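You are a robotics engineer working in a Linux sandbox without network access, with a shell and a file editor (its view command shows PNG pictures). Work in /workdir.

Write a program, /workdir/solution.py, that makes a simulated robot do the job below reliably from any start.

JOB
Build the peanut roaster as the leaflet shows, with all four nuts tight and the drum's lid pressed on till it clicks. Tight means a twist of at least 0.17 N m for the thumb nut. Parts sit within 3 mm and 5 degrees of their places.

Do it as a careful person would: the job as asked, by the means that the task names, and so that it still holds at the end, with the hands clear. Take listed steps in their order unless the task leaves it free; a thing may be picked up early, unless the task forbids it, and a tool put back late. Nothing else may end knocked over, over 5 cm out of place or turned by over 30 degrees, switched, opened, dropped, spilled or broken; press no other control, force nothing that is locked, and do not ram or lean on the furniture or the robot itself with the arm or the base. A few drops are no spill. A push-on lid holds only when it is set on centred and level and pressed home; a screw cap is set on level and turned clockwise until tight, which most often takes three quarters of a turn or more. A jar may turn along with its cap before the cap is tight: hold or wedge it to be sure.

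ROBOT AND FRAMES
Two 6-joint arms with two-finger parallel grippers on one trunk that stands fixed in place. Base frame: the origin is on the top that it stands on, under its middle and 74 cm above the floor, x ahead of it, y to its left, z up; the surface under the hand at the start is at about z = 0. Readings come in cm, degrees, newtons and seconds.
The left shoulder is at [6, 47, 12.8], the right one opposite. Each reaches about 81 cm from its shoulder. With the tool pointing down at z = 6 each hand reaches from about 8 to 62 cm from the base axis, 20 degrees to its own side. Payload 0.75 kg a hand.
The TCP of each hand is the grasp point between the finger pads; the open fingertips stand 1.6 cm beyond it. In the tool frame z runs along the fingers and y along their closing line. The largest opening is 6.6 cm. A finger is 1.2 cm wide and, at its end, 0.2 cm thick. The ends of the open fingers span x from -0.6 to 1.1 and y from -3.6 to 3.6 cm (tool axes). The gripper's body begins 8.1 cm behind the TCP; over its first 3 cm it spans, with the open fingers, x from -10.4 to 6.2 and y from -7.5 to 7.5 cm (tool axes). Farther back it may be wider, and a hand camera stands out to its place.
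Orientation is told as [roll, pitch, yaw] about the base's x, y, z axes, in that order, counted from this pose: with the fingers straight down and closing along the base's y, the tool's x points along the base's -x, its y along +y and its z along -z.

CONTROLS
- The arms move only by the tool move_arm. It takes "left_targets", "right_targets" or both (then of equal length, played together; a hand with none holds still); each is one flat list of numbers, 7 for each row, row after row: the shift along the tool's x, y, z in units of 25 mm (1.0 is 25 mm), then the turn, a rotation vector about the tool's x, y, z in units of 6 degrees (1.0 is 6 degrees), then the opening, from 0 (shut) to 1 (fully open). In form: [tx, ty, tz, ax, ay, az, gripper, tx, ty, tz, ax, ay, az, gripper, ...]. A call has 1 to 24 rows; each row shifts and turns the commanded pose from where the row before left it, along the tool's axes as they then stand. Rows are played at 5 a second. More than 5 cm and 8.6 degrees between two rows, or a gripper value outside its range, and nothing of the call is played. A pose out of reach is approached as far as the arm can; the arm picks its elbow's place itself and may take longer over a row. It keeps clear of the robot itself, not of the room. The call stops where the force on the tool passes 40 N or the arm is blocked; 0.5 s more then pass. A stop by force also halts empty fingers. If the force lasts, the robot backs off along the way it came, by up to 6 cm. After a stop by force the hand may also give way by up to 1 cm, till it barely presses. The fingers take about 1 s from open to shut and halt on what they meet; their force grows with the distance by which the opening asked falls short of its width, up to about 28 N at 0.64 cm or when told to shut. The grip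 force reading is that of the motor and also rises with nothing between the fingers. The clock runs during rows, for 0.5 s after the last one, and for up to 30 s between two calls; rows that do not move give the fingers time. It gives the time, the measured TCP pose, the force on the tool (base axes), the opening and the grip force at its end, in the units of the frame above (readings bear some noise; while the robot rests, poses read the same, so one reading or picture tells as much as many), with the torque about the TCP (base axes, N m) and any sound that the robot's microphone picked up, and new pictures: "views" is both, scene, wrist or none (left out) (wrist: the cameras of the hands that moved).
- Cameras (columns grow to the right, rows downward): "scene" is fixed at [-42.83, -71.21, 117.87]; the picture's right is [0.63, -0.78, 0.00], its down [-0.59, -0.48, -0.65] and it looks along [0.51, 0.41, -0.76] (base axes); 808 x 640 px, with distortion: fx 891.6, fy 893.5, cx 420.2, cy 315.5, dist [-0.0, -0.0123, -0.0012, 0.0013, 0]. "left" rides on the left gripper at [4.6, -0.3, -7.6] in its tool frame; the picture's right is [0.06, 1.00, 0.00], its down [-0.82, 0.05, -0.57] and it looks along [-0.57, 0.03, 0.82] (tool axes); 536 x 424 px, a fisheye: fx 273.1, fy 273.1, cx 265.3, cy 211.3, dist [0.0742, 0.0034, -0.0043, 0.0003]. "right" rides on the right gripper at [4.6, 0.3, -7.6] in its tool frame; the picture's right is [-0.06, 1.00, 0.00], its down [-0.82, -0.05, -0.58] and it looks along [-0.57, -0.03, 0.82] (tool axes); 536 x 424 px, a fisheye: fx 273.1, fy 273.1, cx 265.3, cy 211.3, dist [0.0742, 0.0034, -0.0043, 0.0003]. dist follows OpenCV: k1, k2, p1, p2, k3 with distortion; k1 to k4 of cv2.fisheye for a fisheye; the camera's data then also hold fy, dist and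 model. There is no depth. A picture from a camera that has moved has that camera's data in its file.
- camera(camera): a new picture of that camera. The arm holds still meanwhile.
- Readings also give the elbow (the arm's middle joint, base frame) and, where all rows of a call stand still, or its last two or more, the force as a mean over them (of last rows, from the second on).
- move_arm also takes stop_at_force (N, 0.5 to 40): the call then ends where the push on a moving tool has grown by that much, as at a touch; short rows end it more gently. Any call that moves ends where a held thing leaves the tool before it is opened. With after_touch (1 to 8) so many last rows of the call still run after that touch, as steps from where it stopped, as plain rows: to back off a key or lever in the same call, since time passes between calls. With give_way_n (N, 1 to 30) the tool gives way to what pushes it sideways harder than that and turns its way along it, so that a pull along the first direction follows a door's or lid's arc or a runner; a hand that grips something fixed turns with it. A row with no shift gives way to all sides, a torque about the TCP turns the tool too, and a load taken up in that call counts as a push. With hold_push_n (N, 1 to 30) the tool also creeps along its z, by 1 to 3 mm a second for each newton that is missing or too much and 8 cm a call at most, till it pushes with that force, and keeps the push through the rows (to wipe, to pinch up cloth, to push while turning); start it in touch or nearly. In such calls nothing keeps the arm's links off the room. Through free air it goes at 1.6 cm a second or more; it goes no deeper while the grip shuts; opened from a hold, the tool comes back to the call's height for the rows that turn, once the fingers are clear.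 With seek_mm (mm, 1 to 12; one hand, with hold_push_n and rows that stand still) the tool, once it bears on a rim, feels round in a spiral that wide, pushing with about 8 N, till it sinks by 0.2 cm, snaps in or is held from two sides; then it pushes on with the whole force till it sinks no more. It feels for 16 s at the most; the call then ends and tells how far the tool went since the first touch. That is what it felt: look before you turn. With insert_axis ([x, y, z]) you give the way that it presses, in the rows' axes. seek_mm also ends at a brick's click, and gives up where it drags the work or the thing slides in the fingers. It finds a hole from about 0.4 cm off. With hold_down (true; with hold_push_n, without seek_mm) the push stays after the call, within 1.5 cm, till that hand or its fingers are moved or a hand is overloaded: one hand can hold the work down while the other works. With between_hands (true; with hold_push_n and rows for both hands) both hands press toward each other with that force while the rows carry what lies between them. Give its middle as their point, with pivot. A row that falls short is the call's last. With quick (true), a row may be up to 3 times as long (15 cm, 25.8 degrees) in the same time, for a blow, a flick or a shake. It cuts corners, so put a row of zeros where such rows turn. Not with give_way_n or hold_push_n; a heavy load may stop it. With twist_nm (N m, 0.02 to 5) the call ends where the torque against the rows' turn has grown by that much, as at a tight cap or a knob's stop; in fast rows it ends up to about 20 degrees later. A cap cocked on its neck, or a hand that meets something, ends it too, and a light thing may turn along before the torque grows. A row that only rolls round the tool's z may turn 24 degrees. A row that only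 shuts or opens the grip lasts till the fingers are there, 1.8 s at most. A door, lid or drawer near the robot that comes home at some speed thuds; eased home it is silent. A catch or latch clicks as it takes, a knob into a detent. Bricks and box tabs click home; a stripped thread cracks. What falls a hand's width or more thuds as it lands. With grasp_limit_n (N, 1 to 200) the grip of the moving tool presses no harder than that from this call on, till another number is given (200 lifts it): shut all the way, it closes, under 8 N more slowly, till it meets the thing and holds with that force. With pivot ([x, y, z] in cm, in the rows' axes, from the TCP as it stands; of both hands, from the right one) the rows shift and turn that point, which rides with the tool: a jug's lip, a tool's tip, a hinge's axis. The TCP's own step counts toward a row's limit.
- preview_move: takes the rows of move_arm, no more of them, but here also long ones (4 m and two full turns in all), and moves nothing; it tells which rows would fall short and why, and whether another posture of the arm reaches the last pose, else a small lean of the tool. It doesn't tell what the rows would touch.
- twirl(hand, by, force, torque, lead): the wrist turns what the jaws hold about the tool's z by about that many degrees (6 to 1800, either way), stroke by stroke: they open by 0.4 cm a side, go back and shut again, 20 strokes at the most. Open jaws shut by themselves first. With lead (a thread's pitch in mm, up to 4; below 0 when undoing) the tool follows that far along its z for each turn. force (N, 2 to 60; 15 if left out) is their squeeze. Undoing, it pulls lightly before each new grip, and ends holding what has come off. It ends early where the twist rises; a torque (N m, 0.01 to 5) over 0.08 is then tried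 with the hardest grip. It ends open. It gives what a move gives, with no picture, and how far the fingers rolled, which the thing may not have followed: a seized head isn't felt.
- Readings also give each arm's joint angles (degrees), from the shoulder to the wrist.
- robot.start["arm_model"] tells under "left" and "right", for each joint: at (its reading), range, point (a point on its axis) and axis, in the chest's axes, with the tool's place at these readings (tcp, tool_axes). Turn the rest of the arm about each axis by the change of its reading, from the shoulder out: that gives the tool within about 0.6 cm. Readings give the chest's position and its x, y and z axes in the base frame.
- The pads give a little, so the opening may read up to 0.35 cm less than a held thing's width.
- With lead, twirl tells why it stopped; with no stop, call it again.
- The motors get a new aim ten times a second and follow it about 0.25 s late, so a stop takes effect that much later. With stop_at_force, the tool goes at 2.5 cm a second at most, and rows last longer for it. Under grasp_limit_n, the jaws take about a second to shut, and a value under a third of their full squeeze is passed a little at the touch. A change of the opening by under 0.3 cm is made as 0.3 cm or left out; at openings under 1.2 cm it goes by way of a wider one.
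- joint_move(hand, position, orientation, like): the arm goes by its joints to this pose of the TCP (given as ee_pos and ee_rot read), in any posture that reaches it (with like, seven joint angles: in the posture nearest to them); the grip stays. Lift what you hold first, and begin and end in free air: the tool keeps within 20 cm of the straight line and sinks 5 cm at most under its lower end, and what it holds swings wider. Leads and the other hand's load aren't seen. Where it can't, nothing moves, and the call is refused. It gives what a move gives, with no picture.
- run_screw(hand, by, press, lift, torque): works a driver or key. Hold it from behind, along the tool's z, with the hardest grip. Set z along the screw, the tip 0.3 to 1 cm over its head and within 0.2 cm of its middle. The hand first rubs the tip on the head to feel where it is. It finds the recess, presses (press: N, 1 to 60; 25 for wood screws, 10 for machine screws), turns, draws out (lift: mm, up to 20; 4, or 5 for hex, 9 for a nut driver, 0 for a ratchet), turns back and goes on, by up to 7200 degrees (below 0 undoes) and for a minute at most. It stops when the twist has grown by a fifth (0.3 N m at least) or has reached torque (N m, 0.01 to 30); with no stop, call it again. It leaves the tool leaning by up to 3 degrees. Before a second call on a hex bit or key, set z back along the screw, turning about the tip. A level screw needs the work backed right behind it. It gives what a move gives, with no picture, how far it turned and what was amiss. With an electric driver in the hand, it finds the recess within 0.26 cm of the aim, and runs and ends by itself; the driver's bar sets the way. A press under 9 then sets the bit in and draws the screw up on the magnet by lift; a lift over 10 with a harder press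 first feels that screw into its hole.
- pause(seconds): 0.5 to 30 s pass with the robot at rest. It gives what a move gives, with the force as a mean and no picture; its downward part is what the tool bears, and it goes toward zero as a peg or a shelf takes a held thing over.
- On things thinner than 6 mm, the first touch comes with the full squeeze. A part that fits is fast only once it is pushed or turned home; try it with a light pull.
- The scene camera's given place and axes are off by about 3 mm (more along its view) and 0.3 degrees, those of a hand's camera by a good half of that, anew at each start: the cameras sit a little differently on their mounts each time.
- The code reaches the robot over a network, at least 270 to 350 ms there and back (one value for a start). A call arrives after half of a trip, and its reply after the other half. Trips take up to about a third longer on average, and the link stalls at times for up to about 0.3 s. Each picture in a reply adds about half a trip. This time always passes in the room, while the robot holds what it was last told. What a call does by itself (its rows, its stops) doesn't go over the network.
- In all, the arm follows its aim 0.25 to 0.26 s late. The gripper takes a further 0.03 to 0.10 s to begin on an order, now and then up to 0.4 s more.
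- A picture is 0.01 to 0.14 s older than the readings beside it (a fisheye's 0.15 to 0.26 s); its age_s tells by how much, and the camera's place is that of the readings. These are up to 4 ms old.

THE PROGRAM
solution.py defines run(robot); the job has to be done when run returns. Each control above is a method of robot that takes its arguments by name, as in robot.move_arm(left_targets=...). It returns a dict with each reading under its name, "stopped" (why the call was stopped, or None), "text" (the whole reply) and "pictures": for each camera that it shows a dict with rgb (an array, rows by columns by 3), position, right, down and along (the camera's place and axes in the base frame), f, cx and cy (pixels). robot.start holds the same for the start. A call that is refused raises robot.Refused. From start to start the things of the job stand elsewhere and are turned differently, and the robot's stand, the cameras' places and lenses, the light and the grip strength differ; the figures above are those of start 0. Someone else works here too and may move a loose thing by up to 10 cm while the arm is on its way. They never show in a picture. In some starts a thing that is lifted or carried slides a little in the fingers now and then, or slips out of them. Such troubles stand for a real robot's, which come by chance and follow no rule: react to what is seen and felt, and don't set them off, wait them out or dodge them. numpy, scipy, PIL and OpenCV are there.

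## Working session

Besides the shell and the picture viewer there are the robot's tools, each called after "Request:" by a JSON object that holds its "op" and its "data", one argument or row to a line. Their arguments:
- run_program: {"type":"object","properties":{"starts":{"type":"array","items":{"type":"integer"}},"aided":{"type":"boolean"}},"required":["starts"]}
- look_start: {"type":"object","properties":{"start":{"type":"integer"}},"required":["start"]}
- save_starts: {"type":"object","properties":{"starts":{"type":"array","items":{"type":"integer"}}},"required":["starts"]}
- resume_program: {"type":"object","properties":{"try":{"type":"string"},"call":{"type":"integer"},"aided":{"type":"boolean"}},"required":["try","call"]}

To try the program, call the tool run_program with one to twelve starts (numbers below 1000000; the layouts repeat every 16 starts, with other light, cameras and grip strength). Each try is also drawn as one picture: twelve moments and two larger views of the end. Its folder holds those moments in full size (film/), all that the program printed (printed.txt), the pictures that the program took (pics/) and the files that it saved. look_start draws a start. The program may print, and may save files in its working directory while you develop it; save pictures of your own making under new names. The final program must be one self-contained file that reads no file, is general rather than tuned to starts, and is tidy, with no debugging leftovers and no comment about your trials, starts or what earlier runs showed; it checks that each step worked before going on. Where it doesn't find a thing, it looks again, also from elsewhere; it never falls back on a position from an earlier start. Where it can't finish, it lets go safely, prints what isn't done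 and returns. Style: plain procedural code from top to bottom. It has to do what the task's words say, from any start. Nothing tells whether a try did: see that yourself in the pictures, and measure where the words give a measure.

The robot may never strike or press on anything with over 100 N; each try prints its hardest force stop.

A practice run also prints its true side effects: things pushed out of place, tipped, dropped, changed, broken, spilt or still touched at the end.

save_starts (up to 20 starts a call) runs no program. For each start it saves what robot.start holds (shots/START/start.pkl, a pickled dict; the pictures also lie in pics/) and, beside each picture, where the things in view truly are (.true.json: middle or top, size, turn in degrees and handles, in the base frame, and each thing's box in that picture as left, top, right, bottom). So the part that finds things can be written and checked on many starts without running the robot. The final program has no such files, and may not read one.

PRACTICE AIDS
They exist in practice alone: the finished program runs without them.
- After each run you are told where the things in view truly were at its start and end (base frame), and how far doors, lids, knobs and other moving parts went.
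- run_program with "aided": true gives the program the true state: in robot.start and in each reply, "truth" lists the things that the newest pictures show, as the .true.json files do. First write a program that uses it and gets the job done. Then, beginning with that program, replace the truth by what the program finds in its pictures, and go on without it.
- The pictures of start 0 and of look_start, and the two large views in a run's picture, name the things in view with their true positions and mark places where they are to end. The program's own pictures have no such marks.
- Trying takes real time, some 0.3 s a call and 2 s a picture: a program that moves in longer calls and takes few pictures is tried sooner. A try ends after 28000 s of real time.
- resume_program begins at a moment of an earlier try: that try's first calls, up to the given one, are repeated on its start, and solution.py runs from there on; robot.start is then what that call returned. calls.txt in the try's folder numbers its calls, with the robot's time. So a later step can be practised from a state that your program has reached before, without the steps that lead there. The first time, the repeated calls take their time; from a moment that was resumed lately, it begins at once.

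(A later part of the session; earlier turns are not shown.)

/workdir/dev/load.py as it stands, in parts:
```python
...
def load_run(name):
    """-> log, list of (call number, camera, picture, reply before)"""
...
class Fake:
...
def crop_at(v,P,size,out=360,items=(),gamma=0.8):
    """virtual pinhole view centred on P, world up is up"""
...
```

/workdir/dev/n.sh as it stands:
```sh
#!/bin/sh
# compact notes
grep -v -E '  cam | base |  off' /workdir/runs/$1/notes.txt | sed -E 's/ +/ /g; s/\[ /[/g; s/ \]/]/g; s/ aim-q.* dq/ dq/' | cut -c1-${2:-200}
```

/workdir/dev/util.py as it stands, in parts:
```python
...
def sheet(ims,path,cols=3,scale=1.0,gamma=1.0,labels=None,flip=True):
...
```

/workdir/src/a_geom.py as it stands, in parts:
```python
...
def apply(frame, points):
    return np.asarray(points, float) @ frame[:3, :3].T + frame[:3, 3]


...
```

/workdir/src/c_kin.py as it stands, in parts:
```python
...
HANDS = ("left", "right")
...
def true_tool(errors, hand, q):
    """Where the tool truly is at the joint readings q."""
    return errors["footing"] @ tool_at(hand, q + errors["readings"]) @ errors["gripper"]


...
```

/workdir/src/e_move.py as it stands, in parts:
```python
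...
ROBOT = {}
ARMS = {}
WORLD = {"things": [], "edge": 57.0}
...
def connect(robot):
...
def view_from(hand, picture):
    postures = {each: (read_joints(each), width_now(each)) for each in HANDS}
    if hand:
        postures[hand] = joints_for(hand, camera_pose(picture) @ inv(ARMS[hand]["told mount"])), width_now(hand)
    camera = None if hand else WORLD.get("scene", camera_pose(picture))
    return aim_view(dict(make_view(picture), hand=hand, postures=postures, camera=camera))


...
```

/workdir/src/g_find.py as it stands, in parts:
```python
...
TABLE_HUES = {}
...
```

Request:
{"op": "run_program", "data": {
  "starts": [0,4,1],
  "aided": true
}}

```text
start 0: the program ran to its end; ended at 254 s after 71 calls; force stops 0; side effects: roaster nut a is still touched; picture: runs/012_start0/film.png
truly, at the start (base frame, cm): roaster base middle [31.5, -2.0, 4.1], turned -90.0 degrees; ash pan middle [32.7, 45.4, 1.7], turned 82.0 degrees; grate bar middle [35.3, -18.5, 1.0], turned -14.0 degrees; grate bar middle [26.4, -44.2, 2.0], turned 29.0 degrees; grate bar middle [23.8, -18.3, 1.0], turned -152.0 degrees; grate bar middle [20.4, -35.0, 1.0], turned -90.0 degrees; long side panel middle [42.0, -22.4, 3.6], turned 0.0 degrees; short end panel middle [43.0, -30.0, 3.6], turned 0.0 degrees; red bridge middle [28.5, -55.0, 3.0], turned 62.0 degrees; brass bearing middle [30.6, 13.9, 2.4], turned -4.0 degrees; long side panel middle [42.0, -26.2, 3.6], turned 0.0 degrees; short end panel middle [43.0, -33.8, 3.6], turned 0.0 degrees; red bridge middle [43.2, -40.5, 4.0], turned 106.0 degrees; brass bearing middle [35.2, 17.0, 2.4], turned -90.0 degrees; roasting drum middle [46.5, 26.9, 7.6], turned -90.0 degrees; thumb nut middle [25.9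, 16.9, 1.8], turned 33.0 degrees
truly, at the end (base frame, cm): roaster base middle [31.9, -2.5, 4.1], turned -92.0 degrees; ash pan middle [32.7, 45.4, 1.7], turned 82.0 degrees; grate bar middle [35.3, -18.5, 1.0], turned -14.0 degrees; grate bar middle [26.4, -44.2, 2.0], turned 29.0 degrees; grate bar middle [23.8, -18.3, 1.0], turned -152.0 degrees; grate bar middle [20.4, -35.0, 1.0], turned -90.0 degrees; long side panel middle [42.0, -22.4, 3.6], turned 0.0 degrees; short end panel middle [43.0, -30.0, 3.6], turned 0.0 degrees; red bridge middle [31.6, -11.2, 9.2], turned 88.0 degrees; brass bearing middle [30.6, 13.9, 2.4], turned -4.0 degrees; long side panel middle [42.0, -26.2, 3.6], turned 0.0 degrees; short end panel middle [43.0, -33.8, 3.6], turned 0.0 degrees; red bridge middle [32.3, 6.3, 9.2], turned -92.0 degrees; brass bearing middle [35.2, 17.0, 2.4], turned -90.0 degrees; roasting drum middle [46.5, 26.9, 7.6], turned -90.0 degrees; thumb nut middle [38.0, 6.1, 8.3], turned 91.0 degrees
a92f91ab59 bas0.00 lea0.84 rac0.65 cra0.74 lon0.76 lon0.75 sho0.76 sho0.74 dru0.72 pan0.93 bri0.95 bri0.93 lid0.82 bea0.87 bea0.85 nut0.89 nut0.86 nut0.85 nut0.82 bar0.83 bar0.98 bar0.94 bar0.91
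Traceback (most recent call last):
  File "solution.py", line 2033, in run
    real_run(Logged(robot))
    ~~~~~~~~^^^^^^^^^^^^^^^
  File "solution.py", line 2002, in run
    if not insert(part, plan, seat) and not insert(part, plan, seat): return
           ~~~~~~^^^^^^^^^^^^^^^^^^
  File "solution.py", line 1974, in insert
    nut_test(hand, part, target)
    ~~~~~~~~^^^^^^^^^^^^^^^^^^^^
  File "solution.py", line 1989, in nut_test
    raise Trouble("end")
<run_path>.Trouble: end

real 383 cpu 11

start 4: the program ran to its end; ended at 86 s after 48 calls; force stops 0; side effects: none; picture: runs/012_start4/film.png
truly, at the start (base frame, cm): roaster base middle [32.2, 0.3, 4.1], turned -87.0 degrees; ash pan middle [35.2, 38.8, 2.0], turned -90.0 degrees; grate bar middle [26.5, -40.2, 2.0], turned 35.0 degrees; grate bar middle [19.0, -23.6, 1.6], turned -137.0 degrees; grate bar middle [47.9, -47.2, 1.0], turned 164.0 degrees; grate bar middle [18.2, -13.5, 1.0], turned 6.0 degrees; long side panel middle [42.0, -17.4, 3.6], turned 0.0 degrees; short end panel middle [43.0, -25.0, 3.6], turned 0.0 degrees; red bridge middle [39.7, -33.7, 4.0], turned -85.0 degrees; brass bearing middle [18.9, 37.4, 1.4], turned 88.0 degrees; long side panel middle [42.0, -21.2, 3.6], turned 0.0 degrees; short end panel middle [43.0, -28.8, 3.6], turned 0.0 degrees; red bridge middle [48.5, -38.1, 4.0], turned -94.0 degrees; brass bearing middle [35.2, 22.0, 2.4], turned -90.0 degrees; roasting drum middle [46.5, 31.9, 7.6], turned -90.0 degrees; thumb nut middle [34.1, 50.5, 0.8], turned -9.0 degrees
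truly, at the end (base frame, cm): roaster base middle [32.2, 0.3, 4.1], turned -87.0 degrees; ash pan middle [35.2, 38.8, 2.0], turned -90.0 degrees; grate bar middle [26.5, -40.2, 2.0], turned 35.0 degrees; grate bar middle [19.0, -23.6, 1.6], turned -137.0 degrees; grate bar middle [47.9, -47.2, 1.0], turned 164.0 degrees; grate bar middle [18.2, -13.5, 1.0], turned 6.0 degrees; long side panel middle [42.0, -17.4, 3.6], turned 0.0 degrees; short end panel middle [43.0, -25.0, 3.6], turned 0.0 degrees; red bridge middle [31.6, 9.0, 9.2], turned -87.0 degrees; brass bearing middle [18.9, 37.4, 1.4], turned 88.0 degrees; long side panel middle [42.0, -21.2, 3.6], turned 0.0 degrees; short end panel middle [43.0, -28.8, 3.6], turned 0.0 degrees; red bridge middle [32.8, -8.4, 9.2], turned -87.0 degrees; brass bearing middle [35.2, 22.0, 2.4], turned -90.0 degrees; roasting drum middle [46.5, 31.9, 7.6], turned -90.0 degrees; thumb nut middle [34.1, 50.5, 0.8], turned -9.0 degrees
93927d0bf3 bas0.00 lea0.78 rac0.69 cra0.67 lon0.70 lon0.69 sho0.71 sho0.80 dru0.73 pan0.91 bri0.89 bri0.93 lid0.80 bea0.82 bea0.80 nut0.80 nut0.84 nut0.90 nut0.81 bar1.01 bar0.99 bar0.89 bar0.98
Traceback (most recent call last):
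  File "solution.py", line 2033, in run
    real_run(Logged(robot))
    ~~~~~~~~^^^^^^^^^^^^^^^
  File "solution.py", line 2000, in run
    pick(part, plan)
    ~~~~^^^^^^^^^^^^
  File "solution.py", line 1603, in pick
    raise Trouble("the fingers missed the %s" % part["kind"])
<run_path>.Trouble: the fingers missed the nut

real 120 cpu 8

start 1: the program ran to its end; ended at 202 s after 103 calls; force stops 0; side effects: none; picture: runs/012_start1/film.png
truly, at the start (base frame, cm): roaster base middle [30.6, 2.9, 4.1], turned -89.0 degrees; ash pan middle [36.0, 47.9, 1.9], turned -93.0 degrees; grate bar middle [23.7, -39.4, 2.0], turned -20.0 degrees; grate bar middle [27.4, -14.4, 1.7], turned 61.0 degrees; grate bar middle [15.3, -14.7, 1.0], turned -50.0 degrees; grate bar middle [19.9, -30.8, 1.2], turned -41.0 degrees; long side panel middle [42.0, -17.5, 3.6], turned 0.0 degrees; short end panel middle [43.0, -25.1, 3.6], turned 0.0 degrees; red bridge middle [33.7, -48.8, 3.0], turned 66.0 degrees; brass bearing middle [15.8, 25.4, 1.4], turned 145.0 degrees; long side panel middle [42.0, -21.3, 3.6], turned 0.0 degrees; short end panel middle [43.0, -28.9, 3.6], turned 0.0 degrees; red bridge middle [46.0, -34.3, 4.0], turned -96.0 degrees; brass bearing middle [35.2, 22.0, 2.4], turned -90.0 degrees; roasting drum middle [46.5, 31.9, 7.6], turned -90.0 degrees; thumb nut middle [19.4, 45.2, 0.8], turned -115.0 degrees
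truly, at the end (base frame, cm): roaster base middle [30.6, 3.2, 4.1], turned -88.0 degrees; ash pan middle [36.0, 47.9, 1.9], turned -93.0 degrees; grate bar middle [23.7, -39.4, 2.0], turned -20.0 degrees; grate bar middle [15.3, -14.7, 1.0], turned -50.0 degrees; grate bar middle [19.9, -30.8, 1.2], turned -41.0 degrees; long side panel middle [42.0, -17.5, 3.6], turned 0.0 degrees; short end panel middle [43.0, -25.1, 3.6], turned 0.0 degrees; red bridge middle [30.9, -5.6, 9.2], turned 92.0 degrees; brass bearing middle [15.8, 25.4, 1.4], turned 145.0 degrees; long side panel middle [42.0, -21.3, 3.6], turned 0.0 degrees; short end panel middle [43.0, -28.9, 3.6], turned 0.0 degrees; red bridge middle [30.2, 12.0, 9.2], turned 92.0 degrees; brass bearing middle [35.2, 22.0, 2.4], turned -90.0 degrees; roasting drum middle [46.5, 31.9, 7.6], turned -90.0 degrees; thumb nut middle [19.4, 45.2, 0.8], turned -115.0 degrees; thumb nut middle [24.9, 51.2, 0.8], turned 110.0 degrees
de8c1e3441 bas0.00 lea0.77 rac0.64 cra0.70 lon0.72 lon0.57 sho0.67 sho0.68 dru0.55 pan0.83 bri0.83 bri0.87 lid0.79 bea0.76 bea0.69 nut0.79 nut0.76 nut0.73 nut0.72 bar0.95 bar0.92 bar0.89 bar0.91
Traceback (most recent call last):
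  File "solution.py", line 2033, in run
    real_run(Logged(robot))
    ~~~~~~~~^^^^^^^^^^^^^^^
  File "solution.py", line 2002, in run
    if not insert(part, plan, seat) and not insert(part, plan, seat): return
                                            ~~~~~~^^^^^^^^^^^^^^^^^^
  File "solution.py", line 1974, in insert
    nut_test(hand, part, target)
    ~~~~~~~~^^^^^^^^^^^^^^^^^^^^
  File "solution.py", line 1989, in nut_test
    raise Trouble("end")
<run_path>.Trouble: end

real 299 cpu 12
```

```bash
cd /workdir && dev/n.sh 012_start0 330 | sed -E 's/ dq \[[^]]*\]//'; dev/n.sh 012_start1 330 | sed -E 's/ dq \[[^]]*\]//' | sed -n '/PICK nut/,$p'; dev/n.sh 012_start4 | tail -5
```

```text
[1 1s] PICK bridge right [42.63 -40.72 1.16] 1.92
[3 4s] look bridge merit 0.96 0.66 moved [0.06 -0. -0.05 -0.63 0.22 0.11]
[5 9s] reach bridge [-0.04 0.14 -0.16 -0.46 0.04 -0.09] [0.4, 0.1, 2.2]
[6 11s] shut bridge 4.17 27.70
[10 24s] q [58.79 29.97 66.45 21.32 56.14 -36.47]
[12 24s] held bridge 0.57 2587 grip change [0.08 0.03 0.03 0.21 -0.42 -0.01]
[13 28s] near [-0.17 0.11 2.63 -0.04 0.18 0.18] [0.1 -0.13 0.38 0.76 -0.65 0.03]
[14 30s] slide None 1.55 -> [0.02 0.06 1.49 0.72 -0.25 0.07] F [-2.1, -1.3, -0.8] ([7.7, 13.8], 1, -90.0)
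[16 30s] held bridge 0.58 2584 grip change [-0.05 -0.03 -0.02 0.02 0.11 -0.01]
[16 30s] ENDS [1.55 1.5]
[17 34s] home [-0.03 -0.05 0.02 -0.02 0.07 0.02] [0.6, -0.5, 1.3] ([6.2, 12.3], 1, -90.0)
[21 37s] RESULT bridge 0.53 [-0.02 -0.02 -0.02 -0.31 -0.12 0.02]
[21 37s] PICK bridge right [27.87 -55.27 0.13] 0.38
[23 43s] look bridge merit 0.97 0.60 moved [-0.03 -0.1 -0.02 0.2 0.22 0.]
[25 48s] reach bridge [-0.24 0.07 0. -0.33 -0.39 -0.05] [-0.4, -0.4, 2.2]
[27 51s] reach bridge [-0.07 0.07 -0.09 -0.1 0.1 -0.01] [-0.4, -0.6, 2.4]
[28 53s] shut bridge 1.32 27.50
[32 65s] q [53.28 17.24 84.91 4.53 75.95 54.14]
[34 65s] held bridge 0.65 1629 grip change [0.1 0.01 0. 0.28 0.31 0.67]
[35 70s] near [-0.15 -0.01 2.61 0.05 0.03 -0.02] [-0.04 -0.06 0.44 0.57 -0.42 -0.12]
[36 72s] slide None 1.55 -> [-0.04 0.12 1.53 0.94 -0.66 -0.15] F [-0.5, 0.3, 0.1] ([7.6, 13.8], 1, 90.0)
[38 72s] held bridge 0.60 1599 grip change [-0.03 0.03 0.07 0.05 0.05 0.05]
[38 72s] ENDS [1.53 1.38]
[39 76s] home [-0.09 -0.03 -0.07 0.04 -0.08 -0.07] [0.0, -0.2, 9.9] ([6.2, 12.2], 0, 90.0)
[43 79s] RESULT bridge 0.61 [-0.09 0. -0.01 0.15 -0.08 0.26]
[43 79s] PICK nut left [25.28 16.72 0.95] 0.57
[45 84s] look nut merit 0.81 0.47 moved [0.04 -0.04 -0.04 -0.56 1.56 0.05]
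[47 89s] reach nut [0. 0. -0.05 -0.09 0.17 -0.13] [-0.3, -0.9, 2.1]
[48 90s] shut nut 2.25 28.00
[53 102s] q [-52.71 31.24 65.62 0.25 80.97 -22.34]
[55 102s] held nut 0.53 355 grip change [0.02 0.01 0.2 0.12 1.43 0.]
[56 108s] near [0.12 0.16 1.85 -0.27 -0.26 0.39] [-0.18 0.21 -0.06 -0.37 -0.1 -0.02]
[57 110s] slide None 0.80 -> [0.02 0.21 0.92 0.72 0.3 0.43] F [-2.6, 2.3, 1.5] ([8.2, 9.7], 1, 25.0)
[58 111s] CHECKPOINT ('nut', 'left', array([[0.96, 0.27, 0. , 36.59],
 [-0.27, 0.96, -0. , 6.58],
 [-0. , -0. , 1. , 6.95],
 [0. , 0. , 0. , 1.]]))
[59 112s] slide None 0.52 -> [0.03 0.1 0.81 0.74 0.4 0.33] F [-1.5, 1.8, 3.7] ([8.1, 9.6], 1, 25.0)
[60 114s] slide None 0.41 -> [0.01 0.06 0.3 0.97 0.85 0.23] F [-1.5, 2.2, 0.2] ([7.6, 9.1], 0, 28.0)
[62 114s] held nut 0.47 346 grip change [0.02 -0.02 -0.23 0.07 1.04 -0.]
[63 192s] twirl [-0.1 -0.06 1.25] [-53.26 33.37 69.2 1.12 76.25 107.39] s rolled: 360.0
strokes: 8 ([7.5, 9.0], 0, 97.0)
[66 192s] STOPPED twirl the twist at the wrist rose to the torque asked for
[66 210s] twirl [0.14 0.05 1.23] [-52.91 33.76 68.55 0.93 76.61 135.78] s rolled: 55.0
strokes: 2
stopped: the twist at the wrist rose to the torque asked for ([7.5, 9.0], 0, 62.0)
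[69 210s] STOPPED twirl the grip shut on nothing
[69 252s] twirl [0.77 0.36 0.55] [-51.91 34.95 67.79 0.07 76.5 61.68] s rolled: 0.0
strokes: 0
stopped: the grip shut on nothing 
[43 76s] PICK nut left [18.51 19.04 -0.05] 0.36
[45 82s] look nut merit 0.67 0.42 moved [0.06 0.04 -0.04 0.08 0.87 0.06]
[47 86s] reach nut [-0.14 0.04 -0.22 0.05 -0.25 -0.27] [0.3, -1.0, 2.4]
[49 89s] reach nut [0.04 -0.09 0.09 0.28 -0.06 0.15] [-1.5, 0.4, 4.4]
[50 91s] shut nut 2.13 24.20
[55 104s] q [-48.93 21.98 80.86 -0.91 76.19 -38.62]
[57 104s] held nut 0.51 320 grip change [-0.09 0.01 0.17 -0.09 1.14 0.]
[58 109s] near [0.01 0.03 1.83 -0.11 0.02 0.16] [-0.19 0.66 0.17 0.23 -0.18 -0.07]
[59 110s] slide None 0.80 -> [-0.04 0.13 1.1 0.38 0.43 0.16] F [-1.3, 1.3, 0.7] 
[60 112s] slide [0. 0.25 0.] 0.80 -> [-0.09 0.23 1.11 0.7 0.46 -0.03] F [1.2, -0.1, -0.4] 
[61 114s] slide [0. -0.25 0.] 0.80 -> [-0.02 -0.31 1.08 -0.75 0.38 -0.18] F [0.1, -0.1, 0.0] 
[62 115s] slide [0.1 -0.25 0.] 0.76 -> [0.11 -0.29 1.06 -0.74 -0.04 -0.18] F [-0.3, 0.5, -0.1] 
[63 117s] slide [0.1 0.25 0.] 0.76 -> [0.18 0.27 1.08 0.76 -0.17 0.37] F [-1.5, 1.8, -0.1] 
[64 118s] slide [-0.1 0.25 0.] 0.72 -> [-0.12 0.15 1.09 0.5 0.51 -0.14] F [-0.3, -0.3, -0.1] 
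[65 120s] slide [-0.1 -0.25 0.] 0.72 -> [-0.06 -0.15 1.08 -0.25 0.36 -0.06] F [-2.0, 2.8, -0.7] 
[66 121s] slide [0.03 -0.25 0.] 0.68 -> [0.05 -0.31 1.09 -0.72 0.06 -0.08] F [-1.3, 0.3, -0.1] 
[67 123s] slide [0.03 0.25 0.] 0.68 -> [0.13 0.14 1.08 0.47 -0.1 -0.04] F [0.6, -0.3, 0.6] 
[68 124s] slide [0.2 0.25 0.] 0.64 -> [0.22 0.31 1.04 0.94 -0.31 -0.03] F [0.8, -0.5, 0.4] 
[69 126s] slide [0.2 -0.25 0.] 0.64 -> [0.11 -0.07 1. -0.12 0.02 0.24] F [-1.9, 2.4, -0.4] 
[70 128s] slide [-0.2 -0.25 0.] 0.60 -> [-0.32 -0.2 0.97 -0.39 1.12 -0.46] F [-1.1, 1.2, 0.2] 
[71 130s] slide [-0.2 0.25 0.] 0.60 -> [-0.32 0.05 0.97 0.21 1.08 0.05] F [0.8, -0.8, 0.0] 
[71 130s] FAILED nut
[76 141s] q [-49.35 20.89 81.92 -0.24 75.09 -38.67]
[78 141s] held nut 0.51 324 grip change [0.06 -0.01 -0.03 -0.15 0.42 0.]
[79 145s] near [0.01 -0.06 2.11 -0.32 -0.32 -0.13] [-0.06 0.78 -0.09 0.1 0.13 0.05]
[80 147s] slide None 0.80 -> [-0.07 0.06 1.16 0.55 0.42 -0.12] F [-0.8, 2.4, -1.0] 
[81 148s] slide [0. 0.25 0.] 0.80 -> [-0.07 0.33 1.15 1.26 0.36 0.2] F [-2.6, 2.2, -0.6] 
[82 150s] slide [0. -0.25 0.] 0.80 -> [0.09 -0.41 1.11 -0.67 -0.03 -0.17] F [0.6, -0.2, 1.3] 
[83 151s] slide [0.1 -0.25 0.] 0.76 -> [0.14 -0.37 1.11 -0.59 -0.15 -0.17] F [-1.3, 1.1, 1.0] 
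[84 153s] slide [0.1 0.25 0.] 0.76 -> [0.07 0.41 1.1 1.39 0.03 0.01] F [-1.3, 1.1, -1.5] 
[85 154s] slide [-0.1 0.25 0.] 0.72 -> [-0.14 0.23 1.09 0.98 0.53 0.09] F [-0.1, 0.3, -0.1] 
[86 156s] slide [-0.1 -0.25 0.] 0.72 -> [-0.2 -0.2 1.08 -0.21 0.69 -0.15] F [-2.5, 1.2, 0.1] 
[87 157s] slide [0.03 -0.25 0.] 0.68 -> [-0.05 -0.23 1.07 -0.19 0.28 -0.25] F [-1.3, 1.5, 0.7] 
[88 159s] slide [0.03 0.25 0.] 0.68 -> [0.09 0.19 1.07 0.86 -0.06 0.39] F [-0.6, 1.3, 0.2] 
[89 161s] slide [0.2 0.25 0.] 0.64 -> [0.31 0.19 0.98 0.83 -0.67 0.09] F [1.4, -2.1, 1.2] 
[90 162s] CHECKPOINT ('nut', 'left', array([[1. , -0.01, -0. , 36.07],
 [0.01, 1. , 0. , 11.7],
 [-0. , 0. , 1. , 6.97],
 [0. , 0. , 0. , 1.]]))
[91 163s] slide None 0.57 -> [0.31 0.19 0.97 0.83 -0.67 0.09] F [0.3, -1.1, 0.1] 
[92 164s] slide None 0.57 -> [0.31 0.19 0.97 0.83 -0.67 0.09] F [0.8, 0.2, 0.4] 
[94 164s] held nut 0.50 313 grip change [-0.06 0.02 0.01 -0.04 -0.8 0.]
[95 164s] STOPPED twirl the grip shut on nothing
[95 194s] twirl [1.09 0.21 3.19] [-49.11 23.32 82.02 2.36 73. 31.83] s rolled: 190.0
strokes: 2
stopped: the grip shut on nothing 
[98 194s] STOPPED twirl the jaws are shut, and hold nothing
[98 197s] twirl [1.09 0.21 3.19] [-49.07 23.36 81.96 2.27 73.08 31.89] s rolled: 0.0
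strokes: 0
stopped: the jaws are shut, and hold nothing 
[101 197s] STOPPED twirl the jaws are shut, and hold nothing
[101 201s] twirl [1.09 0.21 3.19] [-49.07 23.36 81.96 2.27 73.08 31.89] s rolled: 0.0
strokes: 0
stopped: the jaws are shut, and hold nothing 
[41 71s] RESULT bridge 0.57 [-0.02 -0.06 0.05 0.17 -0.2 0.02]
[41 71s] PICK nut left [18.27 25.09 -0.1] 0.57
[43 76s] look nut merit 0.79 0.52 moved [0.09 -0.02 -0.07 -0.32 0.57 -0.1]
[45 80s] reach nut [0.07 0.05 -0.12 0.29 -0.25 0.03] [0.8, -1.0, 2.9]
[46 82s] shut nut 0.00 23.80
```

```bash
cd /workdir && cat >> dev/load.py <<'E'
def live(name):
    """views of a live run, with the calibration from its cache"""
    import hashlib
    L,P=load_run(name);connect(Fake(L['start']));s=L['start']
    key=hashlib.md5(repr([list(s["pictures"][c]["position"]) for c in ("scene","left","right")]+[s["pictures"]["scene"]["f"]]).encode()).hexdigest()[:10]
    w,arms,hues=pickle.load(open('/workdir/cache/%s.pkl'%key,'rb'));WORLD.update(w);TABLE_HUES.update(hues)
    for h in HANDS: ARMS[h].update(arms[h])
    V={}
    for n,c,p,last,r in P:
        ROBOT['reply']=last;V[n]=dict(view_from(None if c=='scene' else c,p),n=n,truth=r.get('truth'))
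    return L,V
def tipcrop(V,n,hand,size=7,out=420,items=()):
    v=V[n];T=true_tool(ARMS[hand]['errors'],hand,v['postures'][hand][0]);im=crop_at(v,apply(T,[0.2,0,1]),size,out,items)
    cv2.putText(im,str(n),(5,20),0,0.6,(255,255,0),2);return im
E
python - <<'E'
exec(open('/workdir/dev/load.py').read())
exec(open('/workdir/src/g_find.py').read())
L,V=live('012_start1');ims=[tipcrop(V,n,'left') for n in (56,57,93,94)]
L,V=live('012_start0');ims+=[tipcrop(V,n,'left') for n in (54,55,61,62)]
sheet(ims,'viz/a.png',4,0.8,flip=False)
E
```

```text
(no output)
```

View /workdir/viz/a.png

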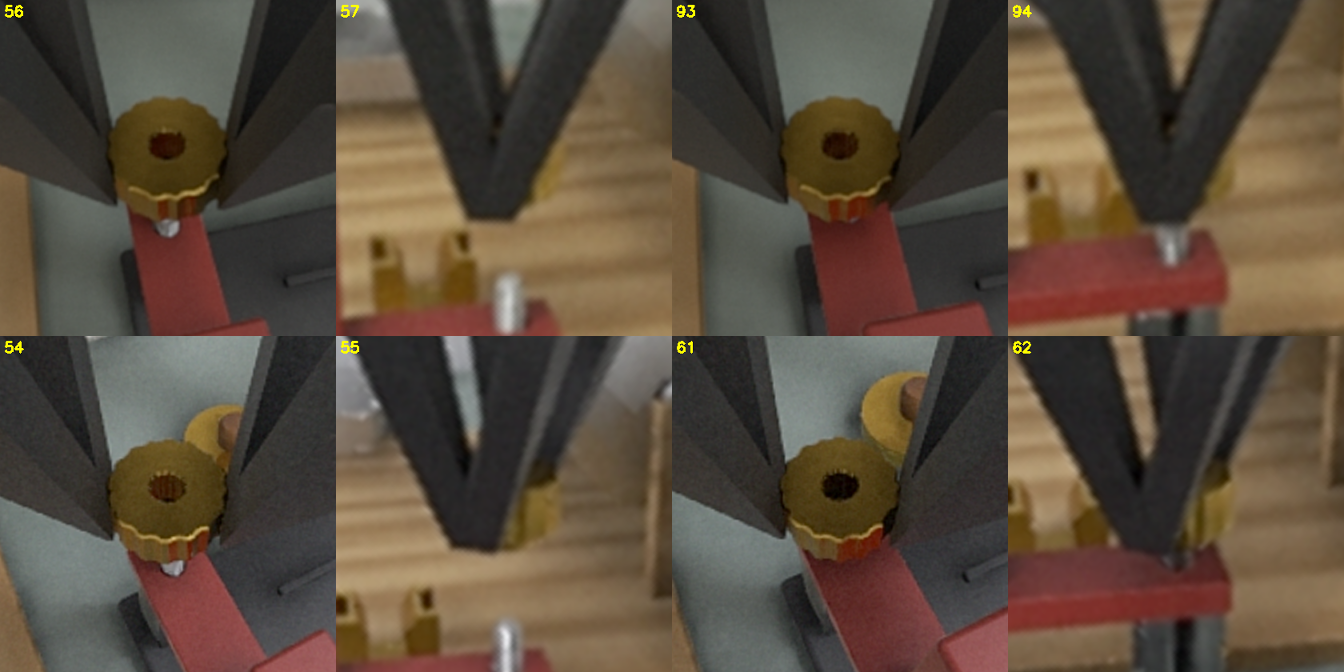

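```bash
cd /workdir && wc -l src/*.py dev/*.py
```

```text
   234 src/a_geom.py
   110 src/b_models.py
    80 src/c_kin.py
   172 src/d_see.py
   173 src/e_move.py
    87 src/f_survey.py
   248 src/g_find.py
   347 src/h_plan.py
   295 src/i_act.py
   153 src/j_fit.py
    19 dev/cache.py
    13 dev/calls.py
    47 dev/design.py
    17 dev/det.py
    25 dev/e1.py
    49 dev/e2.py
    44 dev/e3.py
    33 dev/e4.py
    14 dev/e5.py
    74 dev/explib.py
    16 dev/k1.py
    22 dev/k2.py
    17 dev/k3.py
    35 dev/k4.py
    18 dev/k5.py
    21 dev/k6.py
    89 dev/load.py
    35 dev/logwrap.py
    20 dev/m_base.py
     9 dev/m_common.py
    36 dev/m_finger.py
    51 dev/m_parts.py
   107 dev/meas.py
    45 dev/mock.py
    29 dev/off.py
    22 dev/plan.py
    34 dev/state.py
    22 dev/util.py
    63 dev/x1.py
   122 dev/x2.py
    50 dev/x3.py
    60 dev/xlib.py
  3157 total
```

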